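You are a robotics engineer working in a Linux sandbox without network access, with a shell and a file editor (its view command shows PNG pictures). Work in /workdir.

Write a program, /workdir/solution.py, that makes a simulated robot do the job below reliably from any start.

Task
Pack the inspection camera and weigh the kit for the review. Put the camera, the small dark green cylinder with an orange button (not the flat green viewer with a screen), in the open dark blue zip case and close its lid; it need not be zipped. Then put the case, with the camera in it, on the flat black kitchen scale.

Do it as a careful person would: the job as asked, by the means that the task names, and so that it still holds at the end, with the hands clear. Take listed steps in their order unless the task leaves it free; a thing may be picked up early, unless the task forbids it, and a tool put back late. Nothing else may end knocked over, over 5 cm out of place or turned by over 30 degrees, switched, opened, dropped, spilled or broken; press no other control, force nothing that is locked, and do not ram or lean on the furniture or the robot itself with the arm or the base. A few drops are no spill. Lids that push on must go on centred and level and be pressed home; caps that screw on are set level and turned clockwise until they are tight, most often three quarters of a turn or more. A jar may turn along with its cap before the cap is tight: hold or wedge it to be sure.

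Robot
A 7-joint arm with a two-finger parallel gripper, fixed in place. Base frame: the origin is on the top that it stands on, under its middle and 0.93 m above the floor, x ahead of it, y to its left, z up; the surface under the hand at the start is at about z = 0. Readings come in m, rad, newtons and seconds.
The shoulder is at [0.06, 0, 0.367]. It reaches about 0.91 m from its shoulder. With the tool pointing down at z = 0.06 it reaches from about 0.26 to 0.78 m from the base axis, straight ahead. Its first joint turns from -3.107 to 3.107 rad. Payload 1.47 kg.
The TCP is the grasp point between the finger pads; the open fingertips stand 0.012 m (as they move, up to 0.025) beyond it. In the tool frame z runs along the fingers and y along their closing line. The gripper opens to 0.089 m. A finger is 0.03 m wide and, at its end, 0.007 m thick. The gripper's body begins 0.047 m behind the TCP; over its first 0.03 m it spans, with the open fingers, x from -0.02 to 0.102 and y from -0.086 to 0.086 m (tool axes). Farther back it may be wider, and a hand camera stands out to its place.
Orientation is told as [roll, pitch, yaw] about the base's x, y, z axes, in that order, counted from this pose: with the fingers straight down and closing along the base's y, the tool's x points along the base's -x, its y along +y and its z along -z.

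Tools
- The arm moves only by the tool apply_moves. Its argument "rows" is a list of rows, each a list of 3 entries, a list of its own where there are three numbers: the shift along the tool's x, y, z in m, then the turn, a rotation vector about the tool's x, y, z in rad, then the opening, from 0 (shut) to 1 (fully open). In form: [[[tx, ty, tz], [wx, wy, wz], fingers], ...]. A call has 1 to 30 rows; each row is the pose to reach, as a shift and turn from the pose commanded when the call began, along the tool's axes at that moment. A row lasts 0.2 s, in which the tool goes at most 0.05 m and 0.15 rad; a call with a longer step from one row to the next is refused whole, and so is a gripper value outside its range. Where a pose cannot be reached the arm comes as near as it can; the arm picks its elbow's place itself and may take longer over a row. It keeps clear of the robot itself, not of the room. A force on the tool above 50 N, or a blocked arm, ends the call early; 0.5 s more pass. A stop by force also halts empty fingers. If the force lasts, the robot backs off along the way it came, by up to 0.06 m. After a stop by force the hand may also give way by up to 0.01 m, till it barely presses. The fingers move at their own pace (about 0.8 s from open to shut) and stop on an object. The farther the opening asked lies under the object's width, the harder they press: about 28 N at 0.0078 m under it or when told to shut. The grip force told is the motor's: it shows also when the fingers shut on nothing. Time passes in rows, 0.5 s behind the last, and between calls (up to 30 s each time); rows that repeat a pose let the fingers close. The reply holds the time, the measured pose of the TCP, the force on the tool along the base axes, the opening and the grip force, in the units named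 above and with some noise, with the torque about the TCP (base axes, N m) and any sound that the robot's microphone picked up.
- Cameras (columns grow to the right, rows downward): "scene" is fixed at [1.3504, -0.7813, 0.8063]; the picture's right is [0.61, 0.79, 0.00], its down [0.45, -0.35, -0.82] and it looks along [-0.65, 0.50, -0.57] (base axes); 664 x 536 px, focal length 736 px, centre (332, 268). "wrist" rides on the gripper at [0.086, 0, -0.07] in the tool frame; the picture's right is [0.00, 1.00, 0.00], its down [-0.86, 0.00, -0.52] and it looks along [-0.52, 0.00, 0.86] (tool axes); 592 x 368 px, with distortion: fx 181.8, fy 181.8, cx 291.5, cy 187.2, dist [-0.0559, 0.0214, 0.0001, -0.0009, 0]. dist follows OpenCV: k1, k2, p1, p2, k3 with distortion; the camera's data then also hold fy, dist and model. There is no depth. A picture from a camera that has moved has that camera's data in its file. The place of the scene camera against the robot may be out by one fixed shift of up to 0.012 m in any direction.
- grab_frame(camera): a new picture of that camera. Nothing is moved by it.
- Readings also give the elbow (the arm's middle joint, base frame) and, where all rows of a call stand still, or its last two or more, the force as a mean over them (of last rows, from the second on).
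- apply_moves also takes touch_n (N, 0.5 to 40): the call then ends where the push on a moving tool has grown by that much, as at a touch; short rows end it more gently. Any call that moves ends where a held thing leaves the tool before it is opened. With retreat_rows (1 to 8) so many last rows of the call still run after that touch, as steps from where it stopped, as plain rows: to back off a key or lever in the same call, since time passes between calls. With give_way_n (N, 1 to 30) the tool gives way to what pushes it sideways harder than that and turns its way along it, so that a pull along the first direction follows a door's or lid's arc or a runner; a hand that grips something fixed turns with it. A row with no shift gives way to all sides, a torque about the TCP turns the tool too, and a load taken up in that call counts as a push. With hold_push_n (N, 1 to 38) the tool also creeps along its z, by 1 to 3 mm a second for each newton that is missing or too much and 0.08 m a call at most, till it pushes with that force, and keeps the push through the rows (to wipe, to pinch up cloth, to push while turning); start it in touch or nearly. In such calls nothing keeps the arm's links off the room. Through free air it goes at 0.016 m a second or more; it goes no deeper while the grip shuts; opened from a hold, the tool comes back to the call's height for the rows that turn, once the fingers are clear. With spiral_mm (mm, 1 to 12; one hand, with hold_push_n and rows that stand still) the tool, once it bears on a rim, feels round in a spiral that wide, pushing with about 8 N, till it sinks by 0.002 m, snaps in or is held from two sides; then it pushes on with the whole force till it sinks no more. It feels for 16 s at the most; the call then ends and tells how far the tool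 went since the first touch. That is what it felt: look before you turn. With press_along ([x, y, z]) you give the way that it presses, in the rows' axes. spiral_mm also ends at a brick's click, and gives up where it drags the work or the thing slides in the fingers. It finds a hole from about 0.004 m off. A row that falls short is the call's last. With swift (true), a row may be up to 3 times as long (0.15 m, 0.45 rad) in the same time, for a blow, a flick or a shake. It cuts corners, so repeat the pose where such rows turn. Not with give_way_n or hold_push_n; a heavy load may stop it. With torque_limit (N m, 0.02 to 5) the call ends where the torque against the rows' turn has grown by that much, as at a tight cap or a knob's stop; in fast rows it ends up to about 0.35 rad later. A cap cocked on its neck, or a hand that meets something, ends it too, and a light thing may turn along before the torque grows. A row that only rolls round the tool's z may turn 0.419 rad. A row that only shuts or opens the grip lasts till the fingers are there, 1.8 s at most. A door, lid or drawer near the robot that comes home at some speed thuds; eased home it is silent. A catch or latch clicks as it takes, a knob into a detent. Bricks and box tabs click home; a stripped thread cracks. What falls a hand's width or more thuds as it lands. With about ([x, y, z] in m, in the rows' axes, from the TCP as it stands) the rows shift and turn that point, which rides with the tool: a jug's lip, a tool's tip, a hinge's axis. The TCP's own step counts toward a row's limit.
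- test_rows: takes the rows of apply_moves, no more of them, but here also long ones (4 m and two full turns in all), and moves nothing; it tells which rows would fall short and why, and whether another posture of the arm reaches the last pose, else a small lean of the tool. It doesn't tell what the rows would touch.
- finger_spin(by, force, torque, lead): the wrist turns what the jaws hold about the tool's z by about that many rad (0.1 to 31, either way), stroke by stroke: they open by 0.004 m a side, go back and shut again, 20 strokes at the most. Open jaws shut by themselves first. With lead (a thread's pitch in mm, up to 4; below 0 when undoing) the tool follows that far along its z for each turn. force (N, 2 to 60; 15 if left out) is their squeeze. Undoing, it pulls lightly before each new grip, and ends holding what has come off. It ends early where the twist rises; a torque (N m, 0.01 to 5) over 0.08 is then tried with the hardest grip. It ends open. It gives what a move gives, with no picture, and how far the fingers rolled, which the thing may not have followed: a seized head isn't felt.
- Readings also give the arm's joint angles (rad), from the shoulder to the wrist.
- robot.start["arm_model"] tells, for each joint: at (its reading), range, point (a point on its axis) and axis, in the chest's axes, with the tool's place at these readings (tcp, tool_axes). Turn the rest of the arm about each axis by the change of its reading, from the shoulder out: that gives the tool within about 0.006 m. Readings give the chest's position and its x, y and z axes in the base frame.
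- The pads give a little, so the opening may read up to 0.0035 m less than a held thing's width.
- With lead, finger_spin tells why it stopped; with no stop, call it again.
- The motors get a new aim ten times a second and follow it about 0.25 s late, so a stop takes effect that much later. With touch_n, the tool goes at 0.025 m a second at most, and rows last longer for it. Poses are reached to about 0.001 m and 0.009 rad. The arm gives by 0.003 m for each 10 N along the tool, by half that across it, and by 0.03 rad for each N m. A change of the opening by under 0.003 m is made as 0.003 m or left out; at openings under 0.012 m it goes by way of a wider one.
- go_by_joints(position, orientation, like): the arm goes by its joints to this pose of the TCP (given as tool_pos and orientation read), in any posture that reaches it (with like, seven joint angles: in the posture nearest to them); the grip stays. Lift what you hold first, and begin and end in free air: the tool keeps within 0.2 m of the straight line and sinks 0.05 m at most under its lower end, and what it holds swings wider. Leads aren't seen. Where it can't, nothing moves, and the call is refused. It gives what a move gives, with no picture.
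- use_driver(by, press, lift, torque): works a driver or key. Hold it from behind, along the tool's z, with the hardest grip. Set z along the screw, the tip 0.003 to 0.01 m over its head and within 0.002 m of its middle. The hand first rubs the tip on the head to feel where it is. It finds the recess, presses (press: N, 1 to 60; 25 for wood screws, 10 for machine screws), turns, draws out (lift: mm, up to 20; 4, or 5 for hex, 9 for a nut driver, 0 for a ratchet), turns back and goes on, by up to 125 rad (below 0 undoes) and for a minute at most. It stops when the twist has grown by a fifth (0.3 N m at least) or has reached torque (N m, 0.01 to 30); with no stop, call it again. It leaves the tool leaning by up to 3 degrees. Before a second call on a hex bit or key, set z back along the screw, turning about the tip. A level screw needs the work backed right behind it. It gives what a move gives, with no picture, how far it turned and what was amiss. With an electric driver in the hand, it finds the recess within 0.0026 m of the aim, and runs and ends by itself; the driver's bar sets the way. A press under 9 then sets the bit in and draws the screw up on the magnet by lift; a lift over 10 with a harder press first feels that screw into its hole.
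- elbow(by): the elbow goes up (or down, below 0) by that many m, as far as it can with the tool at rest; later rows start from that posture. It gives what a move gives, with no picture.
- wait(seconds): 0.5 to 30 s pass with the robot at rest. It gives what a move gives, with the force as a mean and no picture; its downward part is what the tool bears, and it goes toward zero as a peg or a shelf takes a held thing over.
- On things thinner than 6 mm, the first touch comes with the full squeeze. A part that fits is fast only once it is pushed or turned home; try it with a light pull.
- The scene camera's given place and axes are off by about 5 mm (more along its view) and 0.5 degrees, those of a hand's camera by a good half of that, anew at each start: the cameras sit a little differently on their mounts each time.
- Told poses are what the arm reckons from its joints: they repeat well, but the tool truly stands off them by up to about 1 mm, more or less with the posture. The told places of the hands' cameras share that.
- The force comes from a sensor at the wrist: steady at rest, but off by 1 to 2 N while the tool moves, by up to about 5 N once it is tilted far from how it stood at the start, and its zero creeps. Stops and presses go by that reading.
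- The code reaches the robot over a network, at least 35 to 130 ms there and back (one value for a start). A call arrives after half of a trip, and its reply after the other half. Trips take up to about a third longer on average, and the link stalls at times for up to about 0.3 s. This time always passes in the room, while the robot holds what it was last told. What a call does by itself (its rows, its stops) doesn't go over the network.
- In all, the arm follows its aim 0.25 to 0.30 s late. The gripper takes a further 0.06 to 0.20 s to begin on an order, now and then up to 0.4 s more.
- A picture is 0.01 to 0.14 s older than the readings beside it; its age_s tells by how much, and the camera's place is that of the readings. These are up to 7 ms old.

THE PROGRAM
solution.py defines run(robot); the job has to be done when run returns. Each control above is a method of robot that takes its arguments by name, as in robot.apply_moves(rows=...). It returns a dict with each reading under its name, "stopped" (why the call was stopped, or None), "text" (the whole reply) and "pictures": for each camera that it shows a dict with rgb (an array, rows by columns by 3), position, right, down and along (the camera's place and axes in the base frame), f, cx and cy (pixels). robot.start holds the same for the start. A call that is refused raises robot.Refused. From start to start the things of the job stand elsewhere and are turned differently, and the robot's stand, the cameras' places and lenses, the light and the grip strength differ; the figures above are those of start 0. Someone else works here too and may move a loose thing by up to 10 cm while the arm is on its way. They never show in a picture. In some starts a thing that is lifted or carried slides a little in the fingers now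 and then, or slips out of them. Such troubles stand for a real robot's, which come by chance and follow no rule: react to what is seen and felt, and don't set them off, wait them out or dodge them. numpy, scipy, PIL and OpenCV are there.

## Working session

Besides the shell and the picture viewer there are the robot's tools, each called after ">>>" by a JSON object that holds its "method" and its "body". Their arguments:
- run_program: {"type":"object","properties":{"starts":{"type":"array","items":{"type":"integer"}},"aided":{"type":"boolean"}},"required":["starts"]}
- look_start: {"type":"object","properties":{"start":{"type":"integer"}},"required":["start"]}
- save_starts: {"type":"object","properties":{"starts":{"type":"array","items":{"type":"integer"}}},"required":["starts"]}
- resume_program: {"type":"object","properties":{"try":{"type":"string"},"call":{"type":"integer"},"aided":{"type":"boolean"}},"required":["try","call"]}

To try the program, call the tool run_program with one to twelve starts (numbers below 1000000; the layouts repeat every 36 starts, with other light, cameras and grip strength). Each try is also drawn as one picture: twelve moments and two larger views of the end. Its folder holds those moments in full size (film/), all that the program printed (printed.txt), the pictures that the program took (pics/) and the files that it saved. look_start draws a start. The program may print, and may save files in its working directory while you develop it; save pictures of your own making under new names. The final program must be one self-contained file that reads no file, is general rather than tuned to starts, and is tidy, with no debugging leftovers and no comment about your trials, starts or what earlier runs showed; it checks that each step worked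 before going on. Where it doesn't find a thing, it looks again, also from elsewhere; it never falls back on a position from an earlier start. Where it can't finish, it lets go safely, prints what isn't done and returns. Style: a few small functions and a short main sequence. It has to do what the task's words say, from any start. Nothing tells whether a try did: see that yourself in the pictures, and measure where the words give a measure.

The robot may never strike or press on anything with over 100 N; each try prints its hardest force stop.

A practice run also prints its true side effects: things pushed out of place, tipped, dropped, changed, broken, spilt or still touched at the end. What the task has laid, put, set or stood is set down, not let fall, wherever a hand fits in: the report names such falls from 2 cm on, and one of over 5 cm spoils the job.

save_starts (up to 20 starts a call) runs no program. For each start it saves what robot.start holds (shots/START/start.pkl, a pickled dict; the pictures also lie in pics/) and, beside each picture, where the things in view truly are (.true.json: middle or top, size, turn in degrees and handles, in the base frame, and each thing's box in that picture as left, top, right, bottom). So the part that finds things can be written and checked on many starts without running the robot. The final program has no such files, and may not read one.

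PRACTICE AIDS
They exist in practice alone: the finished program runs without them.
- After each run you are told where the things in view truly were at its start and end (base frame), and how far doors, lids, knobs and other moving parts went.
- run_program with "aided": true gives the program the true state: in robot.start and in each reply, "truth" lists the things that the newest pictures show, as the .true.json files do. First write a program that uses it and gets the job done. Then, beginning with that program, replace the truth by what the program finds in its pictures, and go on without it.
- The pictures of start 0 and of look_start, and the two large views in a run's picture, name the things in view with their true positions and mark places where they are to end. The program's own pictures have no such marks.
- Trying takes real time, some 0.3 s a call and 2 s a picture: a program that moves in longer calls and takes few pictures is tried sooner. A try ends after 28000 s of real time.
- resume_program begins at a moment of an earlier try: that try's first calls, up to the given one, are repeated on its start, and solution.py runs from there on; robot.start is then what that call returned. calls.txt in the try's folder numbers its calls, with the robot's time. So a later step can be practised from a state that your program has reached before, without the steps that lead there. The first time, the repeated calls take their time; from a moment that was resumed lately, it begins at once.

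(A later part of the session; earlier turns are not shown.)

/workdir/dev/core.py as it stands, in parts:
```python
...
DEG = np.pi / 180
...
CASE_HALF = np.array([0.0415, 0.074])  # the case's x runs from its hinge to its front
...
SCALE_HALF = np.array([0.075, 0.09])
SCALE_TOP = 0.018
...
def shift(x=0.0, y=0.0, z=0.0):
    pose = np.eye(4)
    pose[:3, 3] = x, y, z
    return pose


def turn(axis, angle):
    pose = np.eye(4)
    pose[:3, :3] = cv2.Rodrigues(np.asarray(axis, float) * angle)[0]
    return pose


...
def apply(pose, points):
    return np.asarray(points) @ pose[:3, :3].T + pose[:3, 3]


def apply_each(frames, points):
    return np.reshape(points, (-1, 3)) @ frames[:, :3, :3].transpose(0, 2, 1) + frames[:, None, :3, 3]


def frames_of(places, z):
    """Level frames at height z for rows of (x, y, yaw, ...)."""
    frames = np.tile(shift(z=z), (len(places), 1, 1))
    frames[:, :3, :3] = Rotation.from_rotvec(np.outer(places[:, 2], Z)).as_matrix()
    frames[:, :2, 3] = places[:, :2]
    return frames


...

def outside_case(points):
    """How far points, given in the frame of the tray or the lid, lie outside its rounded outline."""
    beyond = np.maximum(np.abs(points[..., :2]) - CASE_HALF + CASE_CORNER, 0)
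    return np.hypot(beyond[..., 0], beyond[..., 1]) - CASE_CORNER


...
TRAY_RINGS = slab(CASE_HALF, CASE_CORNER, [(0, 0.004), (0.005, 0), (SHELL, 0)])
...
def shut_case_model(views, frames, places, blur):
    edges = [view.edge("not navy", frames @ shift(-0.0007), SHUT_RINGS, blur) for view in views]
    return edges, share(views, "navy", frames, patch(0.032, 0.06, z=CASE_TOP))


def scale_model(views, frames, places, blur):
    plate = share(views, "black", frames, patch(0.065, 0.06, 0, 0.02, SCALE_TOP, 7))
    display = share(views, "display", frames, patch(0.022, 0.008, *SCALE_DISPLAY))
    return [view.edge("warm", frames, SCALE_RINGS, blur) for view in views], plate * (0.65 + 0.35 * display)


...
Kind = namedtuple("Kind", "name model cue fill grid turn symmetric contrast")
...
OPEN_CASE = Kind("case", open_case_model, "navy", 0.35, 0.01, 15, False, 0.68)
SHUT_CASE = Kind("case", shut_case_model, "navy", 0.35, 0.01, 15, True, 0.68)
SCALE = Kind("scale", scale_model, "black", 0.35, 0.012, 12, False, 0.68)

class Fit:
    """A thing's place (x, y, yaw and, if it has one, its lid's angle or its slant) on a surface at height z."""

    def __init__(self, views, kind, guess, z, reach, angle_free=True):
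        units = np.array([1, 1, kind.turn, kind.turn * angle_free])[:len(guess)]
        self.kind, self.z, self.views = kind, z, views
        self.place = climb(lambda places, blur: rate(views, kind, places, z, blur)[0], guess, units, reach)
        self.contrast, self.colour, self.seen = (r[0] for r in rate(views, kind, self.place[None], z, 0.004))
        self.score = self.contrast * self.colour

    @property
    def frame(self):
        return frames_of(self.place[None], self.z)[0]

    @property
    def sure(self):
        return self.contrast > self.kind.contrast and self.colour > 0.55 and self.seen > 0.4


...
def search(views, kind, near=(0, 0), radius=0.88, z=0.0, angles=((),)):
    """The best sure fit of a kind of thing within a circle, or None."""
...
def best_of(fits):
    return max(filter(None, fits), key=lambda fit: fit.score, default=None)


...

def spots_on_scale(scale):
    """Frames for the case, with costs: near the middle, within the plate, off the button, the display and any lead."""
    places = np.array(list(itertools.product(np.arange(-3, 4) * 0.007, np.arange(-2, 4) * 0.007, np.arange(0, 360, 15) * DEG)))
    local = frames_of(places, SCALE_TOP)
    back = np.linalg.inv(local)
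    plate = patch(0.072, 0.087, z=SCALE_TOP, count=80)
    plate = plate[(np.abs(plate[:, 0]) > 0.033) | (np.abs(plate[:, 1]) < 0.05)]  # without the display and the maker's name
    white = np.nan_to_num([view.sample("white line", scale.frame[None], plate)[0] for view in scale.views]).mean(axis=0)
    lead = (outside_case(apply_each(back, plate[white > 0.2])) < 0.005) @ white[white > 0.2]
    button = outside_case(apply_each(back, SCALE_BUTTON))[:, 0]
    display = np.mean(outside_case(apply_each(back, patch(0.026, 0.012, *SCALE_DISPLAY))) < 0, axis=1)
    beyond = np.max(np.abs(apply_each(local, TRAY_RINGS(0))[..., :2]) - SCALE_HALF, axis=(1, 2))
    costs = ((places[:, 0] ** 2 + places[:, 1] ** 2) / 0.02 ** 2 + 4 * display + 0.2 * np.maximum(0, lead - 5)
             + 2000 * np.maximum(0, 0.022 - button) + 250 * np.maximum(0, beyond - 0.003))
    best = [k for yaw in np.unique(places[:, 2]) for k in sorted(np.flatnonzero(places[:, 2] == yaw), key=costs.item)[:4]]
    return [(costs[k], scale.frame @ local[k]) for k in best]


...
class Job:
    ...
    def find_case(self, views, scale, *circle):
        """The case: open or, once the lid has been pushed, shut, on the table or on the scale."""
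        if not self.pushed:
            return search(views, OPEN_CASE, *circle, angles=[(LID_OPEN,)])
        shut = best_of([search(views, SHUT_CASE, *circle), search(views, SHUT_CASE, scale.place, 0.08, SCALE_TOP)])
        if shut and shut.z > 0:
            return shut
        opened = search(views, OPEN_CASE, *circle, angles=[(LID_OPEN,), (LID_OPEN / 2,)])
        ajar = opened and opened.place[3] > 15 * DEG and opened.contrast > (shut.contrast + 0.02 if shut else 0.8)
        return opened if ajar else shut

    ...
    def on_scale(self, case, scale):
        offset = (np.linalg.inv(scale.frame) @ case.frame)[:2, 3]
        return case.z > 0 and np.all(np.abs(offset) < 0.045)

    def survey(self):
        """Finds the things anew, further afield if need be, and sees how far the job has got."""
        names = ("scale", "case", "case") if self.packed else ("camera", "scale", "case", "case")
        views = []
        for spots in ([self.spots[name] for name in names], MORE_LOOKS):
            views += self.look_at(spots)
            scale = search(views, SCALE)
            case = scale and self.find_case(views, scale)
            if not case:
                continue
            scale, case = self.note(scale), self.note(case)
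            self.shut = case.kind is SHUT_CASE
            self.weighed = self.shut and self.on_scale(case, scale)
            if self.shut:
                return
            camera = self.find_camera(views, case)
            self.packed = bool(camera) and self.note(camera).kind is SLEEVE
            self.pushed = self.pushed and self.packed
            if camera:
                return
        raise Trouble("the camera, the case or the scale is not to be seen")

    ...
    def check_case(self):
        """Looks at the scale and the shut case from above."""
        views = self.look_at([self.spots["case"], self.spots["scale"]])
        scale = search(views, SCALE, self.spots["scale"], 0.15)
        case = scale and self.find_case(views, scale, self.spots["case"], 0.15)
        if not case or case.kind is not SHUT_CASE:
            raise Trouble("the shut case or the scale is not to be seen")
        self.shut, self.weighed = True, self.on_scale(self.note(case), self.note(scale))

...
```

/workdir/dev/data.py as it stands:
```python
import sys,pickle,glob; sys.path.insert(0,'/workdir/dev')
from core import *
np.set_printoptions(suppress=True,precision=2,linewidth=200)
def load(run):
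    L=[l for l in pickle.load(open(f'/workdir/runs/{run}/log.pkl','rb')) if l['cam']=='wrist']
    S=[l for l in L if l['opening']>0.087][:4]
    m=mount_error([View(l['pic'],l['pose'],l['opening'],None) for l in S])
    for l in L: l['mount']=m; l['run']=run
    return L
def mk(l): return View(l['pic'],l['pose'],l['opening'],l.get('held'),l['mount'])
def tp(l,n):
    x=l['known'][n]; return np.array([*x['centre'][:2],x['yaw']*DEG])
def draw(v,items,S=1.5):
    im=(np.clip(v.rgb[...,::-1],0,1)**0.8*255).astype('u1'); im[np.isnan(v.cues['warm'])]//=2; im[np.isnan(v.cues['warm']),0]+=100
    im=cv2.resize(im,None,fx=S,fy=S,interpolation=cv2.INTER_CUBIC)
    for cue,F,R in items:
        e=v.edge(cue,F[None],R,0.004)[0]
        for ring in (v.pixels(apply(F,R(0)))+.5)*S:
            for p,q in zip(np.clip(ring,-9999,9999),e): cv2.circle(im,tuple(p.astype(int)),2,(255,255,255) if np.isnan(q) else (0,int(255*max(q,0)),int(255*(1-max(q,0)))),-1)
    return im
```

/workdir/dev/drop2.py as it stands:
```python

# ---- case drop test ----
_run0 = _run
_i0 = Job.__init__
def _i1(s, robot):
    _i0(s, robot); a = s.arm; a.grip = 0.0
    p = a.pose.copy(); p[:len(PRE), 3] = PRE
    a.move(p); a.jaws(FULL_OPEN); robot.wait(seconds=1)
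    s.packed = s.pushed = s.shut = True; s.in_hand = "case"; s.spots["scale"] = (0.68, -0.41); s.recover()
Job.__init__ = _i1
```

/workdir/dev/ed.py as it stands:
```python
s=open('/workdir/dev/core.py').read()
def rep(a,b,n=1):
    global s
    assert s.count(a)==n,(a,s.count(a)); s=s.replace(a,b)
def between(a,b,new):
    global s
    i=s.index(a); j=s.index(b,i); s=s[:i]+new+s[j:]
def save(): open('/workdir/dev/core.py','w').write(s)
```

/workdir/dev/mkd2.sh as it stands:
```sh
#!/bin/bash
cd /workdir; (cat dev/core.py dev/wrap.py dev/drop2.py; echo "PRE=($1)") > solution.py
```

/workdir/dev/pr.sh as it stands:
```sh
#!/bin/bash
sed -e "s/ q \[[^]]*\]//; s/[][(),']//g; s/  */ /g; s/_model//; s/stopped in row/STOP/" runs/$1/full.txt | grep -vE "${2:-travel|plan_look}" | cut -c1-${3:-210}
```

>>> {"method": "resume_program", "body": {"try": "025_start112", "call": 74, "aided": true}}

```text
start 112: the program ran to its end; ended at 271 s after 104 calls; force stops 0; side effects: none; picture: runs/026_start112/film.png
truly, at the start (base frame, m): inspection camera middle [0.395, 0.058, 0.013], turned -37.0 degrees; zip case middle [0.77, -0.068, 0.01], turned -40.0 degrees; zip case lid middle [0.713, -0.021, 0.052], turned to 115.0 degrees (shut 0.0, open 178.0); kitchen scale middle [0.684, -0.413, 0.009], turned -162.0 degrees; viewer power button middle [0.335, -0.041, 0.019], slid to -0.0 (shut 0.0, open 0.002); viewer still button middle [0.315, -0.061, 0.019], slid to -0.0 (shut 0.0, open 0.002); camera viewer middle [0.29, -0.014, 0.009], turned -50.0 degrees; hook tip middle [0.262, 0.17, 0.03], turned -76.0 degrees; telescopic stick middle [0.588, 0.181, 0.01], turned 147.0 degrees; stick tip section middle [0.565, 0.215, 0.01], slid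 to 0.0 (shut 0.0, open 0.218); magnet tip middle [0.219, 0.191, 0.027], turned -72.0 degrees; wrist cord middle [0.625, 0.017, 0.002]; cradle lead middle [0.483, -0.146, 0.003]; steel parts dish middle [0.173, 0.081, 0.014], turned -45.0 degrees; lid pocket cord middle [0.687, -0.059, 0.054]; lid pocket cord middle [0.695, -0.049, 0.054]
truly, at the end (base frame, m): zip case middle [0.687, -0.413, 0.028], turned -72.0 degrees; zip case lid middle [0.687, -0.413, 0.051], turned to 0.0 degrees (shut 0.0, open 178.0); kitchen scale middle [0.684, -0.413, 0.009], turned -162.0 degrees; power bank middle [0.523, -0.27, 0.011], turned 119.0 degrees; kitchen scale tare button middle [0.617, -0.363, 0.019], slid to -0.0 (shut 0.0, open 0.002); cradle plug middle [0.469, -0.217, 0.011], turned 135.0 degrees; white charging lead middle [0.564, -0.451, 0.002]; charging cradle middle [0.58, -0.177, 0.014], turned -45.0 degrees; quick start card middle [0.516, -0.474, 0.0], turned -45.0 degrees; case zip middle [0.65, -0.476, 0.036], slid to 0.0 (shut 0.104, open 0.0); small white plug middle [0.517, -0.486, 0.004], turned -117.0 degrees; big white plug middle [0.53, -0.495, 0.004], turned -130.0 degrees; cradle lead middle [0.481, -0.145, 0.003]; camera box dust flap middle [0.845, -0.34, 0.092], turned to 88.8 degrees (shut 0.0, open 140.0); camera box inner flap middle [0.826, -0.327, 0.047], turned to 93.0 degrees (shut 0.0, open 150.0); camera box end flap middle [0.843, -0.365, 0.048], turned to 90.0 degrees (shut 0.0, open 160.0)
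truly, parts that move: zip case lid turns from 0 (shut) to 178 (open) degrees: 115 at the start, -0 to 115 on the way, 0 at the end; viewer power button slides from 0 (shut) to 2 (open) mm: -0 at the start, -0 to -0 on the way, -0 at the end; viewer still button slides from 0 (shut) to 2 (open) mm: -0 at the start, -0 to -0 on the way, -0 at the end; stick tip section slides from 0 (shut) to 218 (open) mm: 0 at the start, 0 to 0 on the way, 0 at the end; kitchen scale tare button slides from 0 (shut) to 2 (open) mm: -0 at the start, -0 to -0 on the way, -0 at the end; camera box dust flap turns from 0 (shut) to 140 (open) degrees: 88.8 at the start, 88.8 to 88.8 on the way, 88.8 at the end; camera box inner flap turns from 0 (shut) to 150 (open) degrees: 93 at the start, 93 to 93 on the way, 93 at the end; camera box end flap turns from 0 (shut) to 160 (open) degrees: 90 at the start, 90 to 90 on the way, 90 at the end
Trouble: the fingers do not go round the case.
Trouble: the fingers do not go round the case.
The camera is in the shut case, and the case is on the scale.
```

```bash
cd /workdir; bash dev/pr.sh 026_start112 'look_at/travel|plan_look|SAG|weigh/move' 200 | head -70
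```

```text
122.2 _run_module_as_main/_run_code/_i1/move 0.6849 -0.2944 0.0604 -0. 0.35 -2.64 F -0.2 0.4 -1.4 open 0.0832 
123.2 _run_module_as_main/_run_code/_i1/jaws 0.6854 -0.2947 0.0612 0. 0.34 -2.64 F -0.2 0.1 -0.1 open 0.0888 
124.8 _run_module_as_main/_run_code/_i1 0.6854 -0.2946 0.0611 -0. 0.34 -2.64 F -0.4 0.2 -0.1 open 0.0888 
125.6 _i1/recover/back_off/let_go/jaws 0.6853 -0.2946 0.0611 -0. 0.34 -2.64 F -0.3 0.1 0.0 open 0.0888 
127.2 _i1/recover/back_off/let_go/move 0.6733 -0.3014 0.0981 -0. 0.34 -2.64 F -0.4 0.1 -0.3 open 0.0888 
128.1 _i1/recover/back_off/let_go/move 0.6647 -0.3065 0.1269 0. 0.35 -2.64 F -0.1 0.2 0.5 open 0.0888 
128.9 survey/look_at/jaws 0.6641 -0.3065 0.1262 -0. 0.34 -2.64 F -0.2 0.1 0.1 open 0.0888 
 PIC 0 survey/look_at camera 0.685 -0.296 0.029 108.0 p case 0.686 -0.292 0.021 -60.0 se lid 0.684 -0.286 0.045 0.1 scale 0.684 -0.413 0.009 -162.0
 PIC 1 survey/look_at camera 0.685 -0.296 0.029 108.0 p case 0.686 -0.292 0.021 -60.0 se lid 0.684 -0.286 0.045 0.1 scale 0.684 -0.413 0.009 -162.0
 PIC 2 survey/look_at camera 0.685 -0.296 0.029 108.0 p case 0.686 -0.292 0.021 -60.0 se lid 0.684 -0.286 0.045 0.1 scale 0.684 -0.413 0.009 -162.0
 SEARCH scale scale 0.6849 -0.412 198.1 z0.0 c=0.76 col=0.74 seen=2.58 | next scale 0.6854 -0.3083 165.3 z0.0 c=0.36 col=0.52 seen=3.00 0.9s
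 SEARCH shut_case shut_case 0.6866 -0.2864 118.2 z0.0 c=0.82 col=0.96 seen=3.00 | next shut_case 0.6755 -0.3281 33. z0.0 c=0.49 col=0.63 seen=3.00 0.5s
 SEARCH shut_case None | next shut_case 0.6697 -0.3339 24. z0.018 c=0.40 col=0.66 seen=3.00 0.2s
 SEARCH open_case open_case 0.6844 -0.2861 119.5 5. z0.0 c=0.90 col=0.97 seen=1.73 | next open_case 0.6652 -0.3311 200.1 59.2 z0.0 c=0.54 col=0.68 seen=1.83 5.2s
 NOTE scale 0.6849 -0.412 198.1 z0.0 c=0.76 col=0.74 seen=2.58
 NOTE shut_case 0.6866 -0.2864 118.2 z0.0 c=0.82 col=0.96 seen=3.00
 PLAN plan_grip cost 4.09 best 2.55 tilt 30 0.685 -0.412 108
152.0 weigh/approach/travel/move 0.5188 -0.306 0.1993 -0. 0.52 3.14 F -0.3 -0.1 -0.1 open 0.0888 
153.2 weigh/approach/travel 0.5612 -0.2624 0.1994 0. 0.52 -2.65 F -0.1 -0.2 0.2 open 0.0888 
154.9 weigh/approach/travel/move 0.653 -0.3049 0.0775 -0. 0.52 -2.65 F -0.2 -0.5 -0.2 open 0.0888 
 PIC 3 weigh/approach camera 0.685 -0.296 0.029 108.0 p case 0.686 -0.292 0.021 -60.0 se lid 0.684 -0.286 0.045 0.1 scale 0.684 -0.413 0.009 -162.0
 FIT shut_case 0.6901 -0.2859 118.5 z0.0 c=0.69 col=0.99 seen=1.00
 NOTE shut_case 0.6901 -0.2859 118.5 z0.0 c=0.69 col=0.99 seen=1.00
 PLAN plan_carry cost 0.06 best 0.06 tilt 30 1001
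155.9 weigh/grip_case/move 0.6616 -0.3004 0.064 -0. 0.52 -2.65 F 0.0 -0.2 0.2 open 0.0888 
158.7 weigh/grip_case/move 0.6779 -0.2931 0.0358 0. 0.52 -2.64 F 0.1 0.5 1.2 open 0.0888 STOP 11: TOUCH; the commanded pose now lies on the rows lin 
159.7 weigh/grip_case/move 0.6632 -0.303 0.0633 0. 0.53 -2.64 F 0.1 -0.2 0.6 open 0.0888 
161.8 weigh/grip_case/move 0.673 -0.2983 0.045 -0. 0.52 -2.65 F -0.4 0.4 -0.3 open 0.0888 STOP 8: TOUCH; the commanded pose now lies on the rows line 
162.7 weigh/grip_case/move 0.661 -0.2985 0.0641 0. 0.53 -2.65 F 0.2 -0.1 0.4 open 0.0888 
165.5 weigh/grip_case/move 0.6759 -0.2896 0.0358 0. 0.52 -2.64 F -0.1 0.8 1.4 open 0.0888 STOP 11: TOUCH; the commanded pose now lies on the rows lin 
Trouble: the fingers do not go round the case.
166.3 recover/back_off/let_go/jaws 0.6759 -0.2897 0.0358 0. 0.53 -2.64 F 0.3 1.7 1.6 open 0.0888 
167.9 recover/back_off/let_go/move 0.657 -0.3002 0.0703 0. 0.52 -2.65 F -0.1 -0.2 -0.5 open 0.0888 
168.8 recover/back_off/let_go/move 0.6449 -0.3071 0.0967 0. 0.52 -2.64 F -0.2 -0.5 0.4 open 0.0888 
169.6 survey/look_at/jaws 0.6448 -0.307 0.0963 0. 0.52 -2.64 F -0.1 -0.2 -0.1 open 0.0888 
 PIC 4 survey/look_at camera 0.679 -0.295 0.028 108.0 p case 0.68 -0.291 0.021 -61.0 se lid 0.679 -0.286 0.044 0.0 scale 0.684 -0.413 0.009 -162.0
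 PIC 5 survey/look_at camera 0.679 -0.295 0.028 108.0 p case 0.68 -0.291 0.021 -61.0 se lid 0.679 -0.286 0.044 0.0 scale 0.684 -0.413 0.009 -162.0
 PIC 6 survey/look_at camera 0.679 -0.295 0.028 108.0 p case 0.68 -0.291 0.021 -61.0 se lid 0.679 -0.286 0.044 0.0 scale 0.684 -0.413 0.009 -162.0
 SEARCH scale scale 0.6849 -0.4118 198.1 z0.0 c=0.77 col=0.72 seen=2.67 | next scale 0.6731 -0.3179 176.9 z0.0 c=0.39 col=0.56 seen=2.94 0.9s
 SEARCH shut_case shut_case 0.683 -0.2855 115.6 z0.0 c=0.80 col=0.98 seen=3.00 | next shut_case 0.6713 -0.3264 38.8 z0.0 c=0.44 col=0.63 seen=3.00 0.5s
 SEARCH shut_case None | next shut_case 0.6728 -0.3281 34. z0.018 c=0.45 col=0.63 seen=3.00 0.2s
 SEARCH open_case open_case 0.6781 -0.285 118. 12.8 z0.0 c=0.92 col=0.97 seen=1.52 | next open_case 0.7142 -0.3122 -3.5 39. z0.0 c=0.45 col=0.65 seen=1.31 5.2s
 NOTE scale 0.6849 -0.4118 198.1 z0.0 c=0.77 col=0.72 seen=2.67
 NOTE shut_case 0.683 -0.2855 115.6 z0.0 c=0.80 col=0.98 seen=3.00
 PLAN plan_grip cost 4.07 best 2.57 tilt 30 0.685 -0.412 108
191.7 weigh/approach/travel/move 0.5998 -0.1559 0.1995 0. 0.52 2.09 F -0.1 -0.3 0.1 open 0.0888 
196.1 weigh/approach/travel 0.5621 -0.2627 0.2003 -0. 0.53 -2.7 F 0.0 -0.1 0.0 open 0.0888 
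197.8 weigh/approach/travel/move 0.6472 -0.3023 0.077 0.01 0.52 -2.69 F -0.4 0.1 -0.3 open 0.0888 
 PIC 7 weigh/approach camera 0.679 -0.295 0.028 108.0 p case 0.68 -0.291 0.021 -61.0 se lid 0.679 -0.286 0.044 0.0 scale 0.684 -0.413 0.009 -162.0
 FIT shut_case 0.6845 -0.2855 117.1 z0.0 c=0.68 col=0.99 seen=1.00
 PLAN plan_carry cost 0.04 best 0.04 tilt 30 1001
198.9 weigh/grip_case/move 0.6544 -0.2992 0.0641 -0. 0.52 -2.7 F -0.4 0.0 -0.2 open 0.0888 
201.2 weigh/grip_case/move 0.6676 -0.293 0.0417 -0.01 0.53 -2.7 F 0.1 0.6 0.3 open 0.0891 STOP 9: TOUCH; the commanded pose now lies on the rows line 
202.2 weigh/grip_case/move 0.6544 -0.3017 0.0649 0.01 0.52 -2.7 F 0.0 -0.5 0.1 open 0.0888 
204.4 weigh/grip_case/move 0.6661 -0.2973 0.0447 0. 0.52 -2.7 F -0.2 0.3 -0.5 open 0.0891 STOP 8: TOUCH; the commanded pose now lies on the rows line 
205.3 weigh/grip_case/move 0.6521 -0.2962 0.0634 -0.01 0.53 -2.69 F -0.2 0.1 -1.1 open 0.0891 
207.5 weigh/grip_case/move 0.6644 -0.292 0.0462 0.01 0.52 -2.69 F 1.1 -0.2 0.2 open 0.0891 STOP 8: TOUCH; the commanded pose now lies on the rows line 
Trouble: the fingers do not go round the case.
208.3 recover/back_off/let_go/jaws 0.6638 -0.2923 0.0465 0. 0.52 -2.69 F 1.6 -0.5 2.2 open 0.0891 
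209.9 recover/back_off/let_go/move 0.6445 -0.3008 0.0797 0. 0.52 -2.69 F -0.2 -0.1 -0.4 open 0.0888 heard: click
210.8 recover/back_off/let_go/move 0.6313 -0.3064 0.1061 0. 0.52 -2.69 F -0.1 -0.3 0.1 open 0.0888 
211.6 survey/look_at/jaws 0.6312 -0.3066 0.106 0. 0.52 -2.69 F 0.0 -0.3 -0.2 open 0.0888 
 PIC 8 survey/look_at camera 0.642 -0.312 0.036 -11.0 p case 0.643 -0.306 0.03 -60.0 se lid 0.644 -0.306 0.053 0.0 scale 0.684 -0.413 0.009 -162.0
 PIC 9 survey/look_at camera 0.642 -0.312 0.036 -11.0 p case 0.643 -0.306 0.03 -60.0 se lid 0.644 -0.306 0.053 0.0 scale 0.684 -0.413 0.009 -162.0
 PIC 10 survey/look_at camera 0.642 -0.312 0.036 -11.0 p case 0.643 -0.306 0.03 -60.0 se lid 0.644 -0.306 0.053 0.0 scale 0.684 -0.413 0.009 -162.0
 SEARCH scale scale 0.6847 -0.4118 198.2 z0.0 c=0.70 col=0.76 seen=2.69 | next scale 0.6583 -0.3406 202.1 z0.0 c=0.54 col=0.61 seen=3.00 0.8s
 SEARCH shut_case None | next shut_case 0.2748 -0.0183 83.2 z0.0 c=0.64 col=0.88 seen=0.25 0.4s
 SEARCH shut_case shut_case 0.6434 -0.3042 119.7 z0.018 c=0.91 col=0.96 seen=3.00 | next shut_case 0.6819 -0.3185 20.1 z0.018 c=0.43 col=0.63 seen=3.00 0.2s
 NOTE scale 0.6847 -0.4118 198.2 z0.0 c=0.70 col=0.76 seen=2.69
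 NOTE shut_case 0.6434 -0.3042 119.7 z0.018 c=0.91 col=0.96 seen=3.00
```

View /workdir/runs/026_start112/film.png

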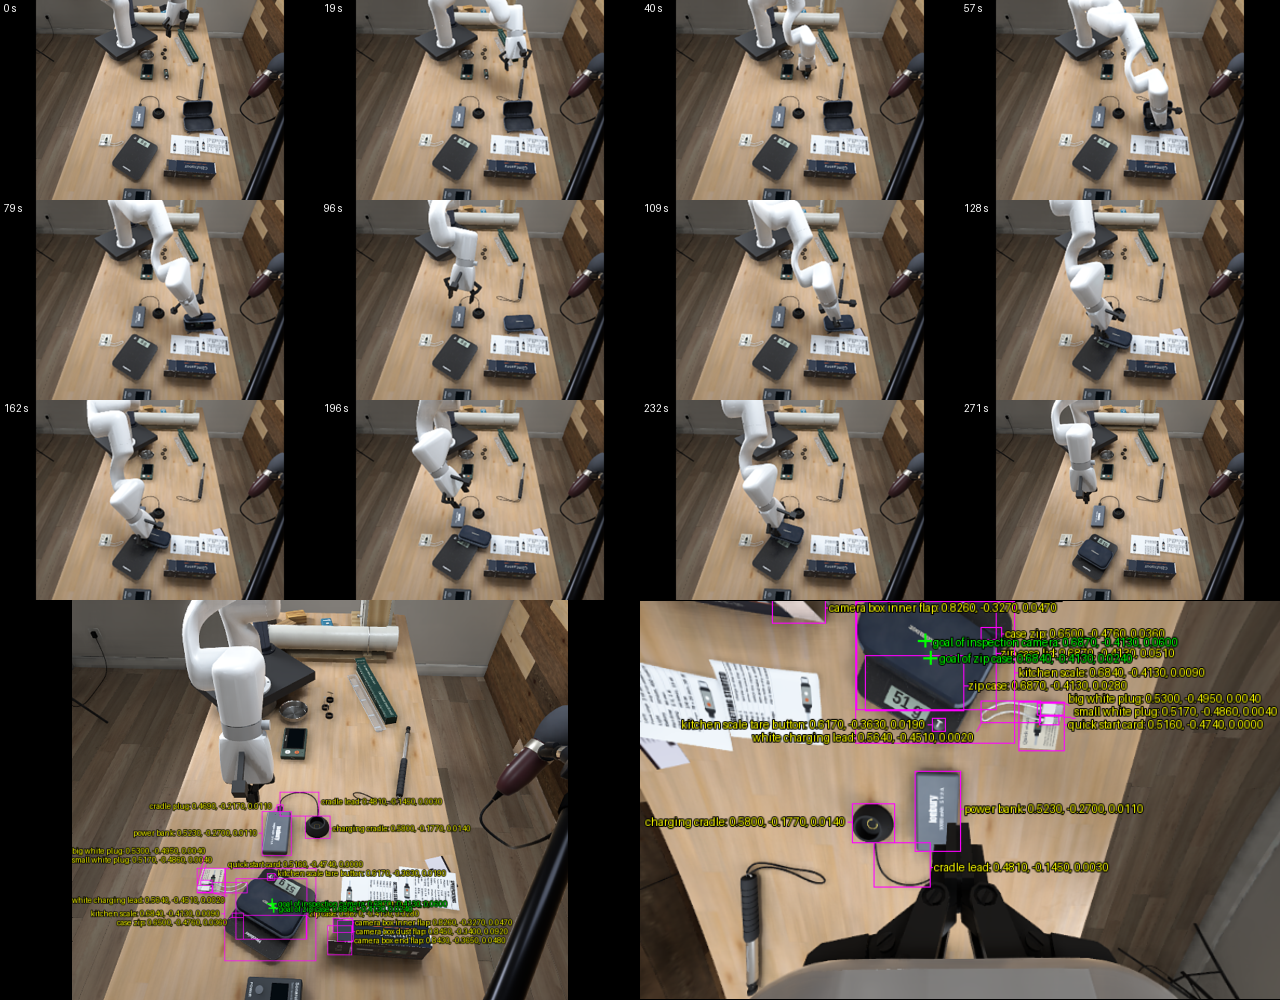

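```bash
cd /workdir/dev; python3 - <<'E'
from ed import *
rep('''        if shut and shut.z > 0:
            return shut
''','''        if shut and shut.z > 0:
            return shut
        if shut and np.min(beyond_plate(np.linalg.inv(scale.frame) @ shut.frame)) < -0.008:
            return Fit(views, SHUT_CASE, shut.place, 0.6 * SCALE_TOP, 0.008)  # one end rests on the scale
''')
rep('return case.z > 0 and np.all','return case.z == SCALE_TOP and np.all')
rep('''def spots_on_scale(scale):''','''def beyond_plate(frame):
    """How far the points of the case's outline lie outside the scale, for the case's frame on the scale."""
    return np.max(np.abs(apply(frame, TRAY_RINGS(0))[..., :2]) - SCALE_HALF, axis=-1)


def spots_on_scale(scale):''')
rep('''    beyond = np.max(np.abs(apply_each(local, TRAY_RINGS(0))[..., :2]) - SCALE_HALF, axis=(1, 2))
''','''    beyond = np.array([beyond_plate(frame).max() for frame in local])
''')
save()
E
cd ..; bash dev/mkd2.sh 0.685,-0.295
```

```text
(no output)
```

>>> {"method": "resume_program", "body": {"try": "025_start112", "call": 74, "aided": true}}

```text
start 112: the program ran to its end; ended at 695 s after 419 calls; force stops 0; side effects: case is still touched; case lid is still touched; case doesn't lie flat; picture: runs/027_start112/film.png
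truly, at the start (base frame, m): inspection camera middle [0.395, 0.058, 0.013], turned -37.0 degrees; zip case middle [0.77, -0.068, 0.01], turned -40.0 degrees; zip case lid middle [0.713, -0.021, 0.052], turned to 115.0 degrees (shut 0.0, open 178.0); kitchen scale middle [0.684, -0.413, 0.009], turned -162.0 degrees; viewer power button middle [0.335, -0.041, 0.019], slid to -0.0 (shut 0.0, open 0.002); viewer still button middle [0.315, -0.061, 0.019], slid to -0.0 (shut 0.0, open 0.002); camera viewer middle [0.29, -0.014, 0.009], turned -50.0 degrees; hook tip middle [0.262, 0.17, 0.03], turned -76.0 degrees; telescopic stick middle [0.588, 0.181, 0.01], turned 147.0 degrees; stick tip section middle [0.565, 0.215, 0.01], slid to 0.0 (shut 0.0, open 0.218); magnet tip middle [0.219, 0.191, 0.027], turned -72.0 degrees; wrist cord middle [0.625, 0.017, 0.002]; cradle lead middle [0.483, -0.146, 0.003]; steel parts dish middle [0.173, 0.081, 0.014], turned -45.0 degrees; lid pocket cord middle [0.687, -0.059, 0.054]; lid pocket cord middle [0.695, -0.049, 0.054]
truly, at the end (base frame, m): zip case middle [0.358, 0.32, 0.286], turned -2.0 degrees; zip case lid middle [0.349, 0.329, 0.307], turned to -0.1 degrees (shut 0.0, open 178.0); kitchen scale middle [0.684, -0.413, 0.009], turned -162.0 degrees; case zip middle [0.39, 0.271, 0.331], slid to 0.0 (shut 0.104, open 0.0); long carton middle [0.287, 0.381, 0.015], turned 151.0 degrees; clear packing tray middle [0.297, 0.315, 0.007], turned -28.0 degrees; mirror tip middle [0.198, 0.233, 0.022], turned -67.0 degrees; hook tip middle [0.262, 0.17, 0.03], turned -76.0 degrees; magnet tip middle [0.219, 0.191, 0.027], turned -72.0 degrees; long carton flap middle [0.127, 0.468, 0.034], turned to 104.9 degrees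 (shut 0.0, open 150.0); telescopic stick middle [0.588, 0.181, 0.01], turned 147.0 degrees; steel parts dish middle [0.173, 0.081, 0.014], turned -45.0 degrees; camera viewer middle [0.29, -0.014, 0.009], turned -50.0 degrees
truly, parts that move: zip case lid turns from 0 (shut) to 178 (open) degrees: 115 at the start, -0.2 to 115 on the way, -0.1 at the end; viewer power button slides from 0 (shut) to 2 (open) mm: -0 at the start, -0 to -0 on the way, -0 at the end; viewer still button slides from 0 (shut) to 2 (open) mm: -0 at the start, -0 to -0 on the way, -0 at the end; stick tip section slides from 0 (shut) to 218 (open) mm: 0 at the start, 0 to 0 on the way, 0 at the end; case zip slides from 104 (shut) to 0 (open) mm: 0 at the start, 0 to 0 on the way, 0 at the end; kitchen scale tare button slides from 0 (shut) to 2 (open) mm: -0 at the start, -0 to -0 on the way, -0 at the end; camera box inner flap turns from 0 (shut) to 150 (open) degrees: 93 at the start, 93 to 93 on the way, 93 at the end; camera box dust flap turns from 0 (shut) to 140 (open) degrees: 88.8 at the start, 88.8 to 88.8 on the way, 88.8 at the end
Trouble: the fingers do not go round the case.
Trouble: the fingers did not get hold of the thing.
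Trouble: the fingers do not go round the case.
Trouble: the camera, the case or the scale is not to be seen.
Trouble: the camera, the case or the scale is not to be seen.
Trouble: the camera, the case or the scale is not to be seen.
Trouble: the camera, the case or the scale is not to be seen.
Trouble: the camera, the case or the scale is not to be seen.
Trouble: the camera, the case or the scale is not to be seen.
Trouble: the camera, the case or the scale is not to be seen.
Trouble: the camera, the case or the scale is not to be seen.
Trouble: the camera, the case or the scale is not to be seen.
Not done: the case is not on the scale
```

```bash
cd /workdir; bash dev/pr.sh 027_start112 'look_at/travel|plan_look|SAG|weigh/move|approach/travel|SEARCH scale|NOTE scale|PIC . survey' 200 | sed -n '8,64p'
```

```text
 SEARCH shut_case shut_case 0.6866 -0.2864 118.3 z0.0 c=0.83 col=0.96 seen=3.00 | next shut_case 0.6748 -0.3284 31.7 z0.0 c=0.48 col=0.56 seen=3.00 0.5s
 SEARCH shut_case None | next shut_case 0.6699 -0.3331 23.9 z0.018 c=0.41 col=0.61 seen=3.00 0.2s
 FIT shut_case 0.6848 -0.2877 118.9 z0.010799999999999999 c=0.93 col=0.96 seen=3.00
 NOTE shut_case 0.6848 -0.2877 118.9 z0.010799999999999999 c=0.93 col=0.96 seen=3.00
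 PLAN plan_grip cost 4.10 best 4.03 tilt 30 0.685 -0.412 108
 PIC 3 weigh/approach p case 0.687 -0.292 0.021 -59.0 se lid 0.685 -0.286 0.045 0.1 scale 0.684 -0.413 0.009 -162.0
 FIT shut_case 0.6853 -0.2899 120.8 z0.010799999999999999 c=0.88 col=0.99 seen=0.96
 NOTE shut_case 0.6853 -0.2899 120.8 z0.010799999999999999 c=0.88 col=0.99 seen=0.96
 PLAN plan_carry cost 0.09 best 0.09 tilt 30 1001
151.8 weigh/grip_case/move 0.6577 -0.3057 0.0755 0. 0.53 -2.6 F -0.1 -0.1 0.0 open 0.0888 
154.4 weigh/grip_case/move 0.6714 -0.2983 0.0497 0. 0.53 -2.61 F 0.5 0.1 0.4 open 0.0891 STOP 10: TOUCH; the commanded pose now lies on the rows lin 
155.9 weigh/grip_case/move 0.6594 -0.3079 0.0737 0. 0.52 -2.6 F 0.1 -0.3 0.2 open 0.0888 
158.5 weigh/grip_case/move 0.6729 -0.3 0.0469 -0. 0.53 -2.61 F -0.7 0.8 0.0 open 0.0891 STOP 10: TOUCH; the commanded pose now lies on the rows lin 
159.3 weigh/grip_case/move 0.6558 -0.3022 0.0723 -0. 0.52 -2.6 F -0.6 0.4 -1.5 open 0.0891 
162.0 weigh/grip_case/move 0.6736 -0.2957 0.0462 -0. 0.53 -2.61 F 0.2 0.2 -0.1 open 0.0891 STOP 11: TOUCH; the commanded pose now lies on the rows lin 
Trouble: the fingers do not go round the case.
163.6 recover/back_off/let_go/jaws 0.6725 -0.2973 0.0467 -0. 0.52 -2.61 F 0.0 -0.2 -1.1 open 0.0891 
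165.1 recover/back_off/let_go/move 0.656 -0.3068 0.0811 -0. 0.53 -2.61 F 0.4 0.1 0.2 open 0.0888 
166.7 recover/back_off/let_go/move 0.6432 -0.3141 0.1065 -0. 0.53 -2.61 F -0.1 -0.1 0.4 open 0.0888 
167.5 survey/look_at/jaws 0.6434 -0.3142 0.1069 -0. 0.53 -2.61 F -0.1 -0.2 0.1 open 0.0888 
 SEARCH shut_case shut_case 0.6563 -0.3069 116.8 z0.0 c=0.79 col=0.98 seen=3.00 | next shut_case 0.273 -0.0234 70.5 z0.0 c=0.69 col=0.64 seen=0.31 0.4s
 SEARCH shut_case shut_case 0.654 -0.3114 118.3 z0.018 c=0.84 col=0.97 seen=3.00 | next shut_case 0.6354 -0.3553 15.9 z0.018 c=0.42 col=0.57 seen=3.00 0.2s
 NOTE shut_case 0.654 -0.3114 118.3 z0.018 c=0.84 col=0.97 seen=3.00
 PLAN plan_grip cost 1.87 best 1.39 tilt 20 0.685 -0.411 108
 PIC 7 weigh/approach p case 0.657 -0.313 0.024 -61.0 se lid 0.655 -0.306 0.046 0.0 scale 0.684 -0.413 0.009 -162.0
 FIT shut_case 0.6548 -0.3127 117. z0.018 c=0.75 col=0.93 seen=1.00
 NOTE shut_case 0.6548 -0.3127 117. z0.018 c=0.75 col=0.93 seen=1.00
 PLAN plan_carry cost 0.11 best 0.11 tilt 20 101
189.4 weigh/grip_case/move 0.6352 -0.3215 0.0831 0. 0.35 -2.67 F -0.2 -0.1 -0.6 open 0.0888 
192.0 weigh/grip_case/move 0.6465 -0.3175 0.0542 0. 0.35 -2.67 F 0.1 -0.2 0.0 open 0.0888 STOP 10: TOUCH; the commanded pose now lies on the rows lin 
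192.9 weigh/grip_case/move 0.637 -0.3249 0.0842 0. 0.35 -2.67 F 0.1 -0.2 0.0 open 0.0888 
195.5 weigh/grip_case/move 0.6451 -0.3202 0.055 -0.01 0.35 -2.67 F -0.3 0.0 0.2 open 0.0888 STOP 10: TOUCH; the commanded pose now lies on the rows lin 
197.1 weigh/grip_case/move 0.6346 -0.319 0.0833 0.01 0.34 -2.67 F -0.1 0.1 0.0 open 0.0888 
200.9 weigh/grip_case/move 0.6489 -0.3125 0.0393 0. 0.35 -2.67 F -0.1 -0.2 -0.1 open 0.0888 
202.1 weigh/grip_case/take/jaws 0.6489 -0.3127 0.0397 0. 0.35 -2.68 F -0.5 0.3 0.5 open 0.0888 
203.4 weigh/grip_case/take/jaws 0.6488 -0.3127 0.0396 0. 0.35 -2.67 F -0.3 0.0 -0.3 open 0.0888 
Trouble: the fingers did not get hold of the thing.
204.2 recover/back_off/let_go/jaws 0.6489 -0.3127 0.0396 0. 0.35 -2.67 F -0.2 0.3 -0.3 open 0.0888 
205.7 recover/back_off/let_go/move 0.6362 -0.3187 0.0768 -0. 0.35 -2.68 F -0.3 0.2 -0.3 open 0.0888 
207.3 recover/back_off/let_go/move 0.6279 -0.3235 0.1052 -0. 0.35 -2.68 F 0.0 -0.1 0.0 open 0.0888 
208.1 survey/look_at/jaws 0.6279 -0.3235 0.1052 -0. 0.35 -2.68 F 0.1 -0.1 0.0 open 0.0888 
 PIC 10 survey/look_at p case 0.656 -0.313 0.024 -61.0 se lid 0.654 -0.306 0.046 0.0 scale 0.684 -0.413 0.009 -162.0
 SEARCH shut_case shut_case 0.6558 -0.3062 117.2 z0.0 c=0.79 col=0.99 seen=3.00 | next shut_case 0.622 -0.3233 117. z0.0 c=0.44 col=0.78 seen=3.00 0.5s
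 SEARCH shut_case shut_case 0.6533 -0.3113 118.2 z0.018 c=0.82 col=0.96 seen=3.00 | next shut_case 0.6346 -0.356 15.4 z0.018 c=0.42 col=0.57 seen=3.00 0.2s
 NOTE shut_case 0.6533 -0.3113 118.2 z0.018 c=0.82 col=0.96 seen=3.00
 PLAN plan_grip cost 1.87 best 1.26 tilt 20 0.684 -0.411 108
 PIC 11 weigh/approach p case 0.656 -0.313 0.024 -61.0 se lid 0.654 -0.306 0.046 0.0 scale 0.684 -0.413 0.009 -162.0
 FIT shut_case 0.6531 -0.3128 116.5 z0.018 c=0.73 col=0.92 seen=1.00
 NOTE shut_case 0.6531 -0.3128 116.5 z0.018 c=0.73 col=0.92 seen=1.00
 PLAN plan_carry cost 0.09 best 0.09 tilt 20 101
228.3 weigh/grip_case/move 0.6331 -0.3214 0.0828 -0. 0.35 -2.68 F 0.0 0.0 -0.1 open 0.0888 
231.1 weigh/grip_case/move 0.6456 -0.3165 0.0478 -0. 0.35 -2.68 F 0.7 -0.4 -0.3 open 0.0891 STOP 11: TOUCH; the commanded pose now lies on the rows lin 
231.9 weigh/grip_case/move 0.6326 -0.3236 0.0812 -0. 0.35 -2.68 F -0.5 0.2 -2.5 open 0.0891 
234.8 weigh/grip_case/move 0.6506 -0.32 0.0488 0. 0.35 -2.68 F 0.1 0.3 -0.6 open 0.0891 STOP 12: TOUCH; the commanded pose now lies on the rows lin 
235.6 weigh/grip_case/move 0.6298 -0.3189 0.081 0. 0.35 -2.68 F -0.3 0.6 -2.9 open 0.0891 
238.7 weigh/grip_case/move 0.6481 -0.3143 0.0471 0. 0.35 -2.68 F 0.1 0.2 0.2 open 0.0891 STOP 12: TOUCH; the commanded pose now lies on the rows lin 
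Trouble: the fingers do not go round the case.
```

View /workdir/runs/027_start112/film.png

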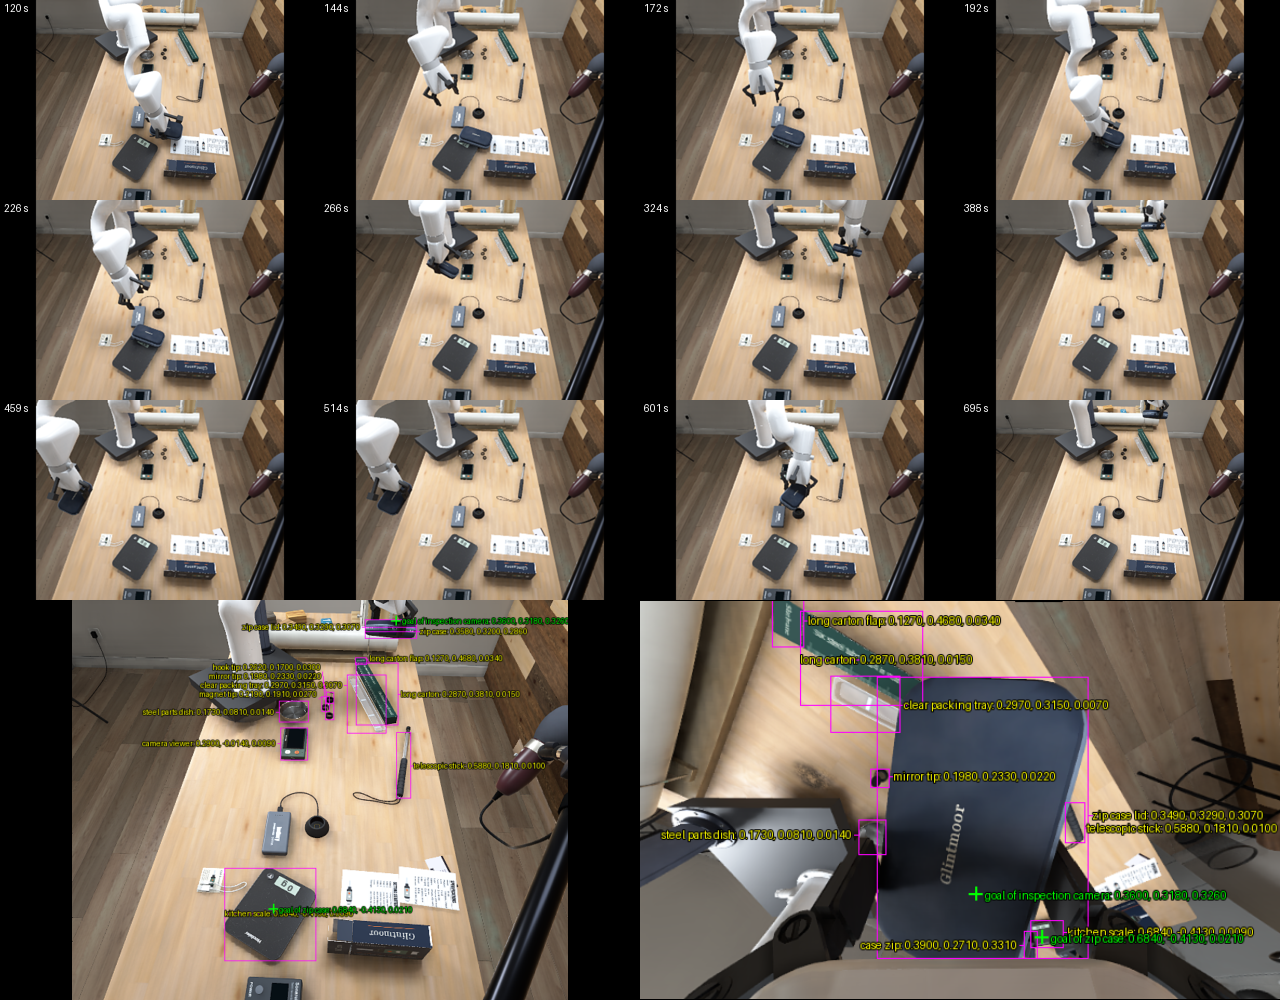

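```bash
cd /workdir/dev; python3 - <<'E'
from ed import *
rep('''def outside_case(points):''','''def tipped(angles):
    """The case tipped about its x and y, with its lowest edge on the table."""
    lean = turn(np.r_[angles, 0], 1)
    return shift(z=np.abs(lean[2, :2]) @ (CASE_HALF - 0.008)) @ lean


def outside_case(points):''')
rep('''def scale_model(''','''def tipped_case_model(views, frames, places, blur):
    return shut_case_model(views, frames @ np.array([tipped(place[3:]) for place in places]), places, blur)


def scale_model(''')
rep('''SCALE = Kind(''','''TIPPED_CASE = Kind("case", tipped_case_model, "navy", 0.35, 0.01, 15, False, 0.68)
SCALE = Kind(''')
rep("its lid's angle or its slant)","its lid's angle or its tilt)")
rep("np.array([1, 1, kind.turn, kind.turn * angle_free])[:len(guess)]","np.r_[1, 1, kind.turn, np.full(len(guess) - 3, kind.turn * angle_free)]")
rep('''        return frames_of(self.place[None], self.z)[0]
''','''        level = frames_of(self.place[None], self.z)[0]
        return level @ tipped(self.place[3:]) if self.kind is TIPPED_CASE else level
''')
between('''        if shut and shut.z > 0:''','''        opened = search''','''        if shut and self.on_scale(shut, scale):
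            return shut
        if shut and beyond_plate(np.linalg.inv(scale.frame) @ shut.frame).min() < -0.008:
            return best_of([shut, Fit(views, TIPPED_CASE, np.r_[shut.place, 0, 0], 0.0, 0.012)])
''')
rep('case.z == SCALE_TOP and','case.z > 0 and')
rep('self.shut = case.kind is SHUT_CASE','self.shut = case.kind is not OPEN_CASE')
rep('case.kind is not SHUT_CASE','case.kind is OPEN_CASE')
save()
E
cat > t27.py <<'E'
from data import *
d=lambda f: f and f"{f.kind.model.__name__[:4]} {np.round(f.place[:2],4).tolist()} {np.round(f.place[2:]/DEG)} z{f.z} {f.contrast:.2f} {f.colour:.2f} -> tray {np.round(apply(f.frame,(0,0,0.01)),3).tolist()} lid {np.round(apply(f.frame,(0,0,0.033)),3).tolist()}"
for r,k in (('026_start112',0),('026_start112',4),('026_start112',8),('027_start112',0),('027_start112',4),('027_start112',8)):
    L=load(r); V=[mk(m) for m in L[k:k+3]]; J=Job.__new__(Job); J.pushed=True
    print(r,k,L[k+2]['known']['zip case']['centre'],L[k+2]['known']['zip case lid']['centre'],d(J.find_case(V,search(V,SCALE))))
E
python3 t27.py; cd ..; bash dev/mkd2.sh 0.685,-0.295
```

```text
026_start112 0 [0.686, -0.292, 0.021] [0.684, -0.286, 0.045] tipp [0.6877, -0.2947] [120.   2.  19.] z0.0 0.93 0.97 -> tray [0.686, -0.292, 0.023] lid [0.683, -0.285, 0.044]
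026_start112 4 [0.68, -0.291, 0.021] [0.679, -0.286, 0.044] tipp [0.683, -0.2948] [118.   0.  24.] z0.0 0.93 1.00 -> tray [0.681, -0.291, 0.023] lid [0.677, -0.283, 0.044]
026_start112 8 [0.643, -0.306, 0.03] [0.644, -0.306, 0.053] tipp [0.6446, -0.3094] [121.  11.  13.] z0.0 0.89 1.00 -> tray [0.645, -0.307, 0.03] lid [0.646, -0.3, 0.052]
027_start112 0 [0.687, -0.292, 0.021] [0.685, -0.286, 0.045] tipp [0.6884, -0.2943] [120.   1.  19.] z0.0 0.93 0.97 -> tray [0.687, -0.291, 0.022] lid [0.684, -0.285, 0.043]
027_start112 4 [0.657, -0.313, 0.024] [0.655, -0.306, 0.046] tipp [0.6578, -0.3144] [118.   9.  11.] z0.0 0.87 0.98 -> tray [0.658, -0.312, 0.026] lid [0.659, -0.307, 0.048]
027_start112 8 [0.656, -0.313, 0.024] [0.654, -0.306, 0.046] tipp [0.6567, -0.3149] [118.   5.  13.] z0.0 0.87 0.97 -> tray [0.656, -0.312, 0.024] lid [0.656, -0.307, 0.046]
```

>>> {"method": "resume_program", "body": {"try": "025_start112", "call": 74, "aided": true}}

```text
start 112: the program ran to its end; ended at 193 s after 54 calls; force stops 0; side effects: none; picture: runs/028_start112/film.png
truly, at the start (base frame, m): inspection camera middle [0.395, 0.058, 0.013], turned -37.0 degrees; zip case middle [0.77, -0.068, 0.01], turned -40.0 degrees; zip case lid middle [0.713, -0.021, 0.052], turned to 115.0 degrees (shut 0.0, open 178.0); kitchen scale middle [0.684, -0.413, 0.009], turned -162.0 degrees; viewer power button middle [0.335, -0.041, 0.019], slid to -0.0 (shut 0.0, open 0.002); viewer still button middle [0.315, -0.061, 0.019], slid to -0.0 (shut 0.0, open 0.002); camera viewer middle [0.29, -0.014, 0.009], turned -50.0 degrees; hook tip middle [0.262, 0.17, 0.03], turned -76.0 degrees; telescopic stick middle [0.588, 0.181, 0.01], turned 147.0 degrees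; stick tip section middle [0.565, 0.215, 0.01], slid to 0.0 (shut 0.0, open 0.218); magnet tip middle [0.219, 0.191, 0.027], turned -72.0 degrees; wrist cord middle [0.625, 0.017, 0.002]; cradle lead middle [0.483, -0.146, 0.003]; steel parts dish middle [0.173, 0.081, 0.014], turned -45.0 degrees; lid pocket cord middle [0.687, -0.059, 0.054]; lid pocket cord middle [0.695, -0.049, 0.054]
truly, at the end (base frame, m): zip case middle [0.686, -0.411, 0.028], turned -73.0 degrees; zip case lid middle [0.686, -0.411, 0.051], turned to 0.0 degrees (shut 0.0, open 178.0); kitchen scale middle [0.684, -0.413, 0.009], turned -162.0 degrees; power bank middle [0.527, -0.272, 0.011], turned 135.0 degrees; kitchen scale tare button middle [0.617, -0.363, 0.019], slid to -0.0 (shut 0.0, open 0.002); cradle plug middle [0.474, -0.219, 0.011], turned 135.0 degrees; white charging lead middle [0.564, -0.451, 0.002]; charging cradle middle [0.58, -0.177, 0.014], turned -45.0 degrees; case zip middle [0.648, -0.474, 0.036], slid to 0.0 (shut 0.104, open 0.0); quick start card middle [0.516, -0.474, 0.0], turned -45.0 degrees; small white plug middle [0.517, -0.486, 0.004], turned -117.0 degrees; big white plug middle [0.53, -0.495, 0.004], turned -130.0 degrees; cradle lead middle [0.483, -0.146, 0.003]; camera box dust flap middle [0.845, -0.34, 0.092], turned to 88.8 degrees (shut 0.0, open 140.0); camera box inner flap middle [0.826, -0.327, 0.047], turned to 93.0 degrees (shut 0.0, open 150.0); camera box end flap middle [0.843, -0.365, 0.048], turned to 90.0 degrees (shut 0.0, open 160.0)
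truly, parts that move: zip case lid turns from 0 (shut) to 178 (open) degrees: 115 at the start, -0 to 115 on the way, 0 at the end; viewer power button slides from 0 (shut) to 2 (open) mm: -0 at the start, -0 to -0 on the way, -0 at the end; viewer still button slides from 0 (shut) to 2 (open) mm: -0 at the start, -0 to -0 on the way, -0 at the end; stick tip section slides from 0 (shut) to 218 (open) mm: 0 at the start, 0 to 0 on the way, 0 at the end; case zip slides from 104 (shut) to 0 (open) mm: 0 at the start, 0 to 0 on the way, 0 at the end; kitchen scale tare button slides from 0 (shut) to 2 (open) mm: -0 at the start, -0 to -0 on the way, -0 at the end; camera box inner flap turns from 0 (shut) to 150 (open) degrees: 93 at the start, 93 to 93 on the way, 93 at the end; camera box dust flap turns from 0 (shut) to 140 (open) degrees: 88.8 at the start, 88.8 to 88.8 on the way, 88.8 at the end
The camera is in the shut case, and the case is on the scale.
```

```bash
cd /workdir/dev; python3 - <<'E'
from ed import *
rep('np.abs(offset) < 0.045','np.abs(offset) < 0.035')
save()
E
cd ..; bash dev/mkd2.sh 0.684,-0.345
```

```text
(no output)
```

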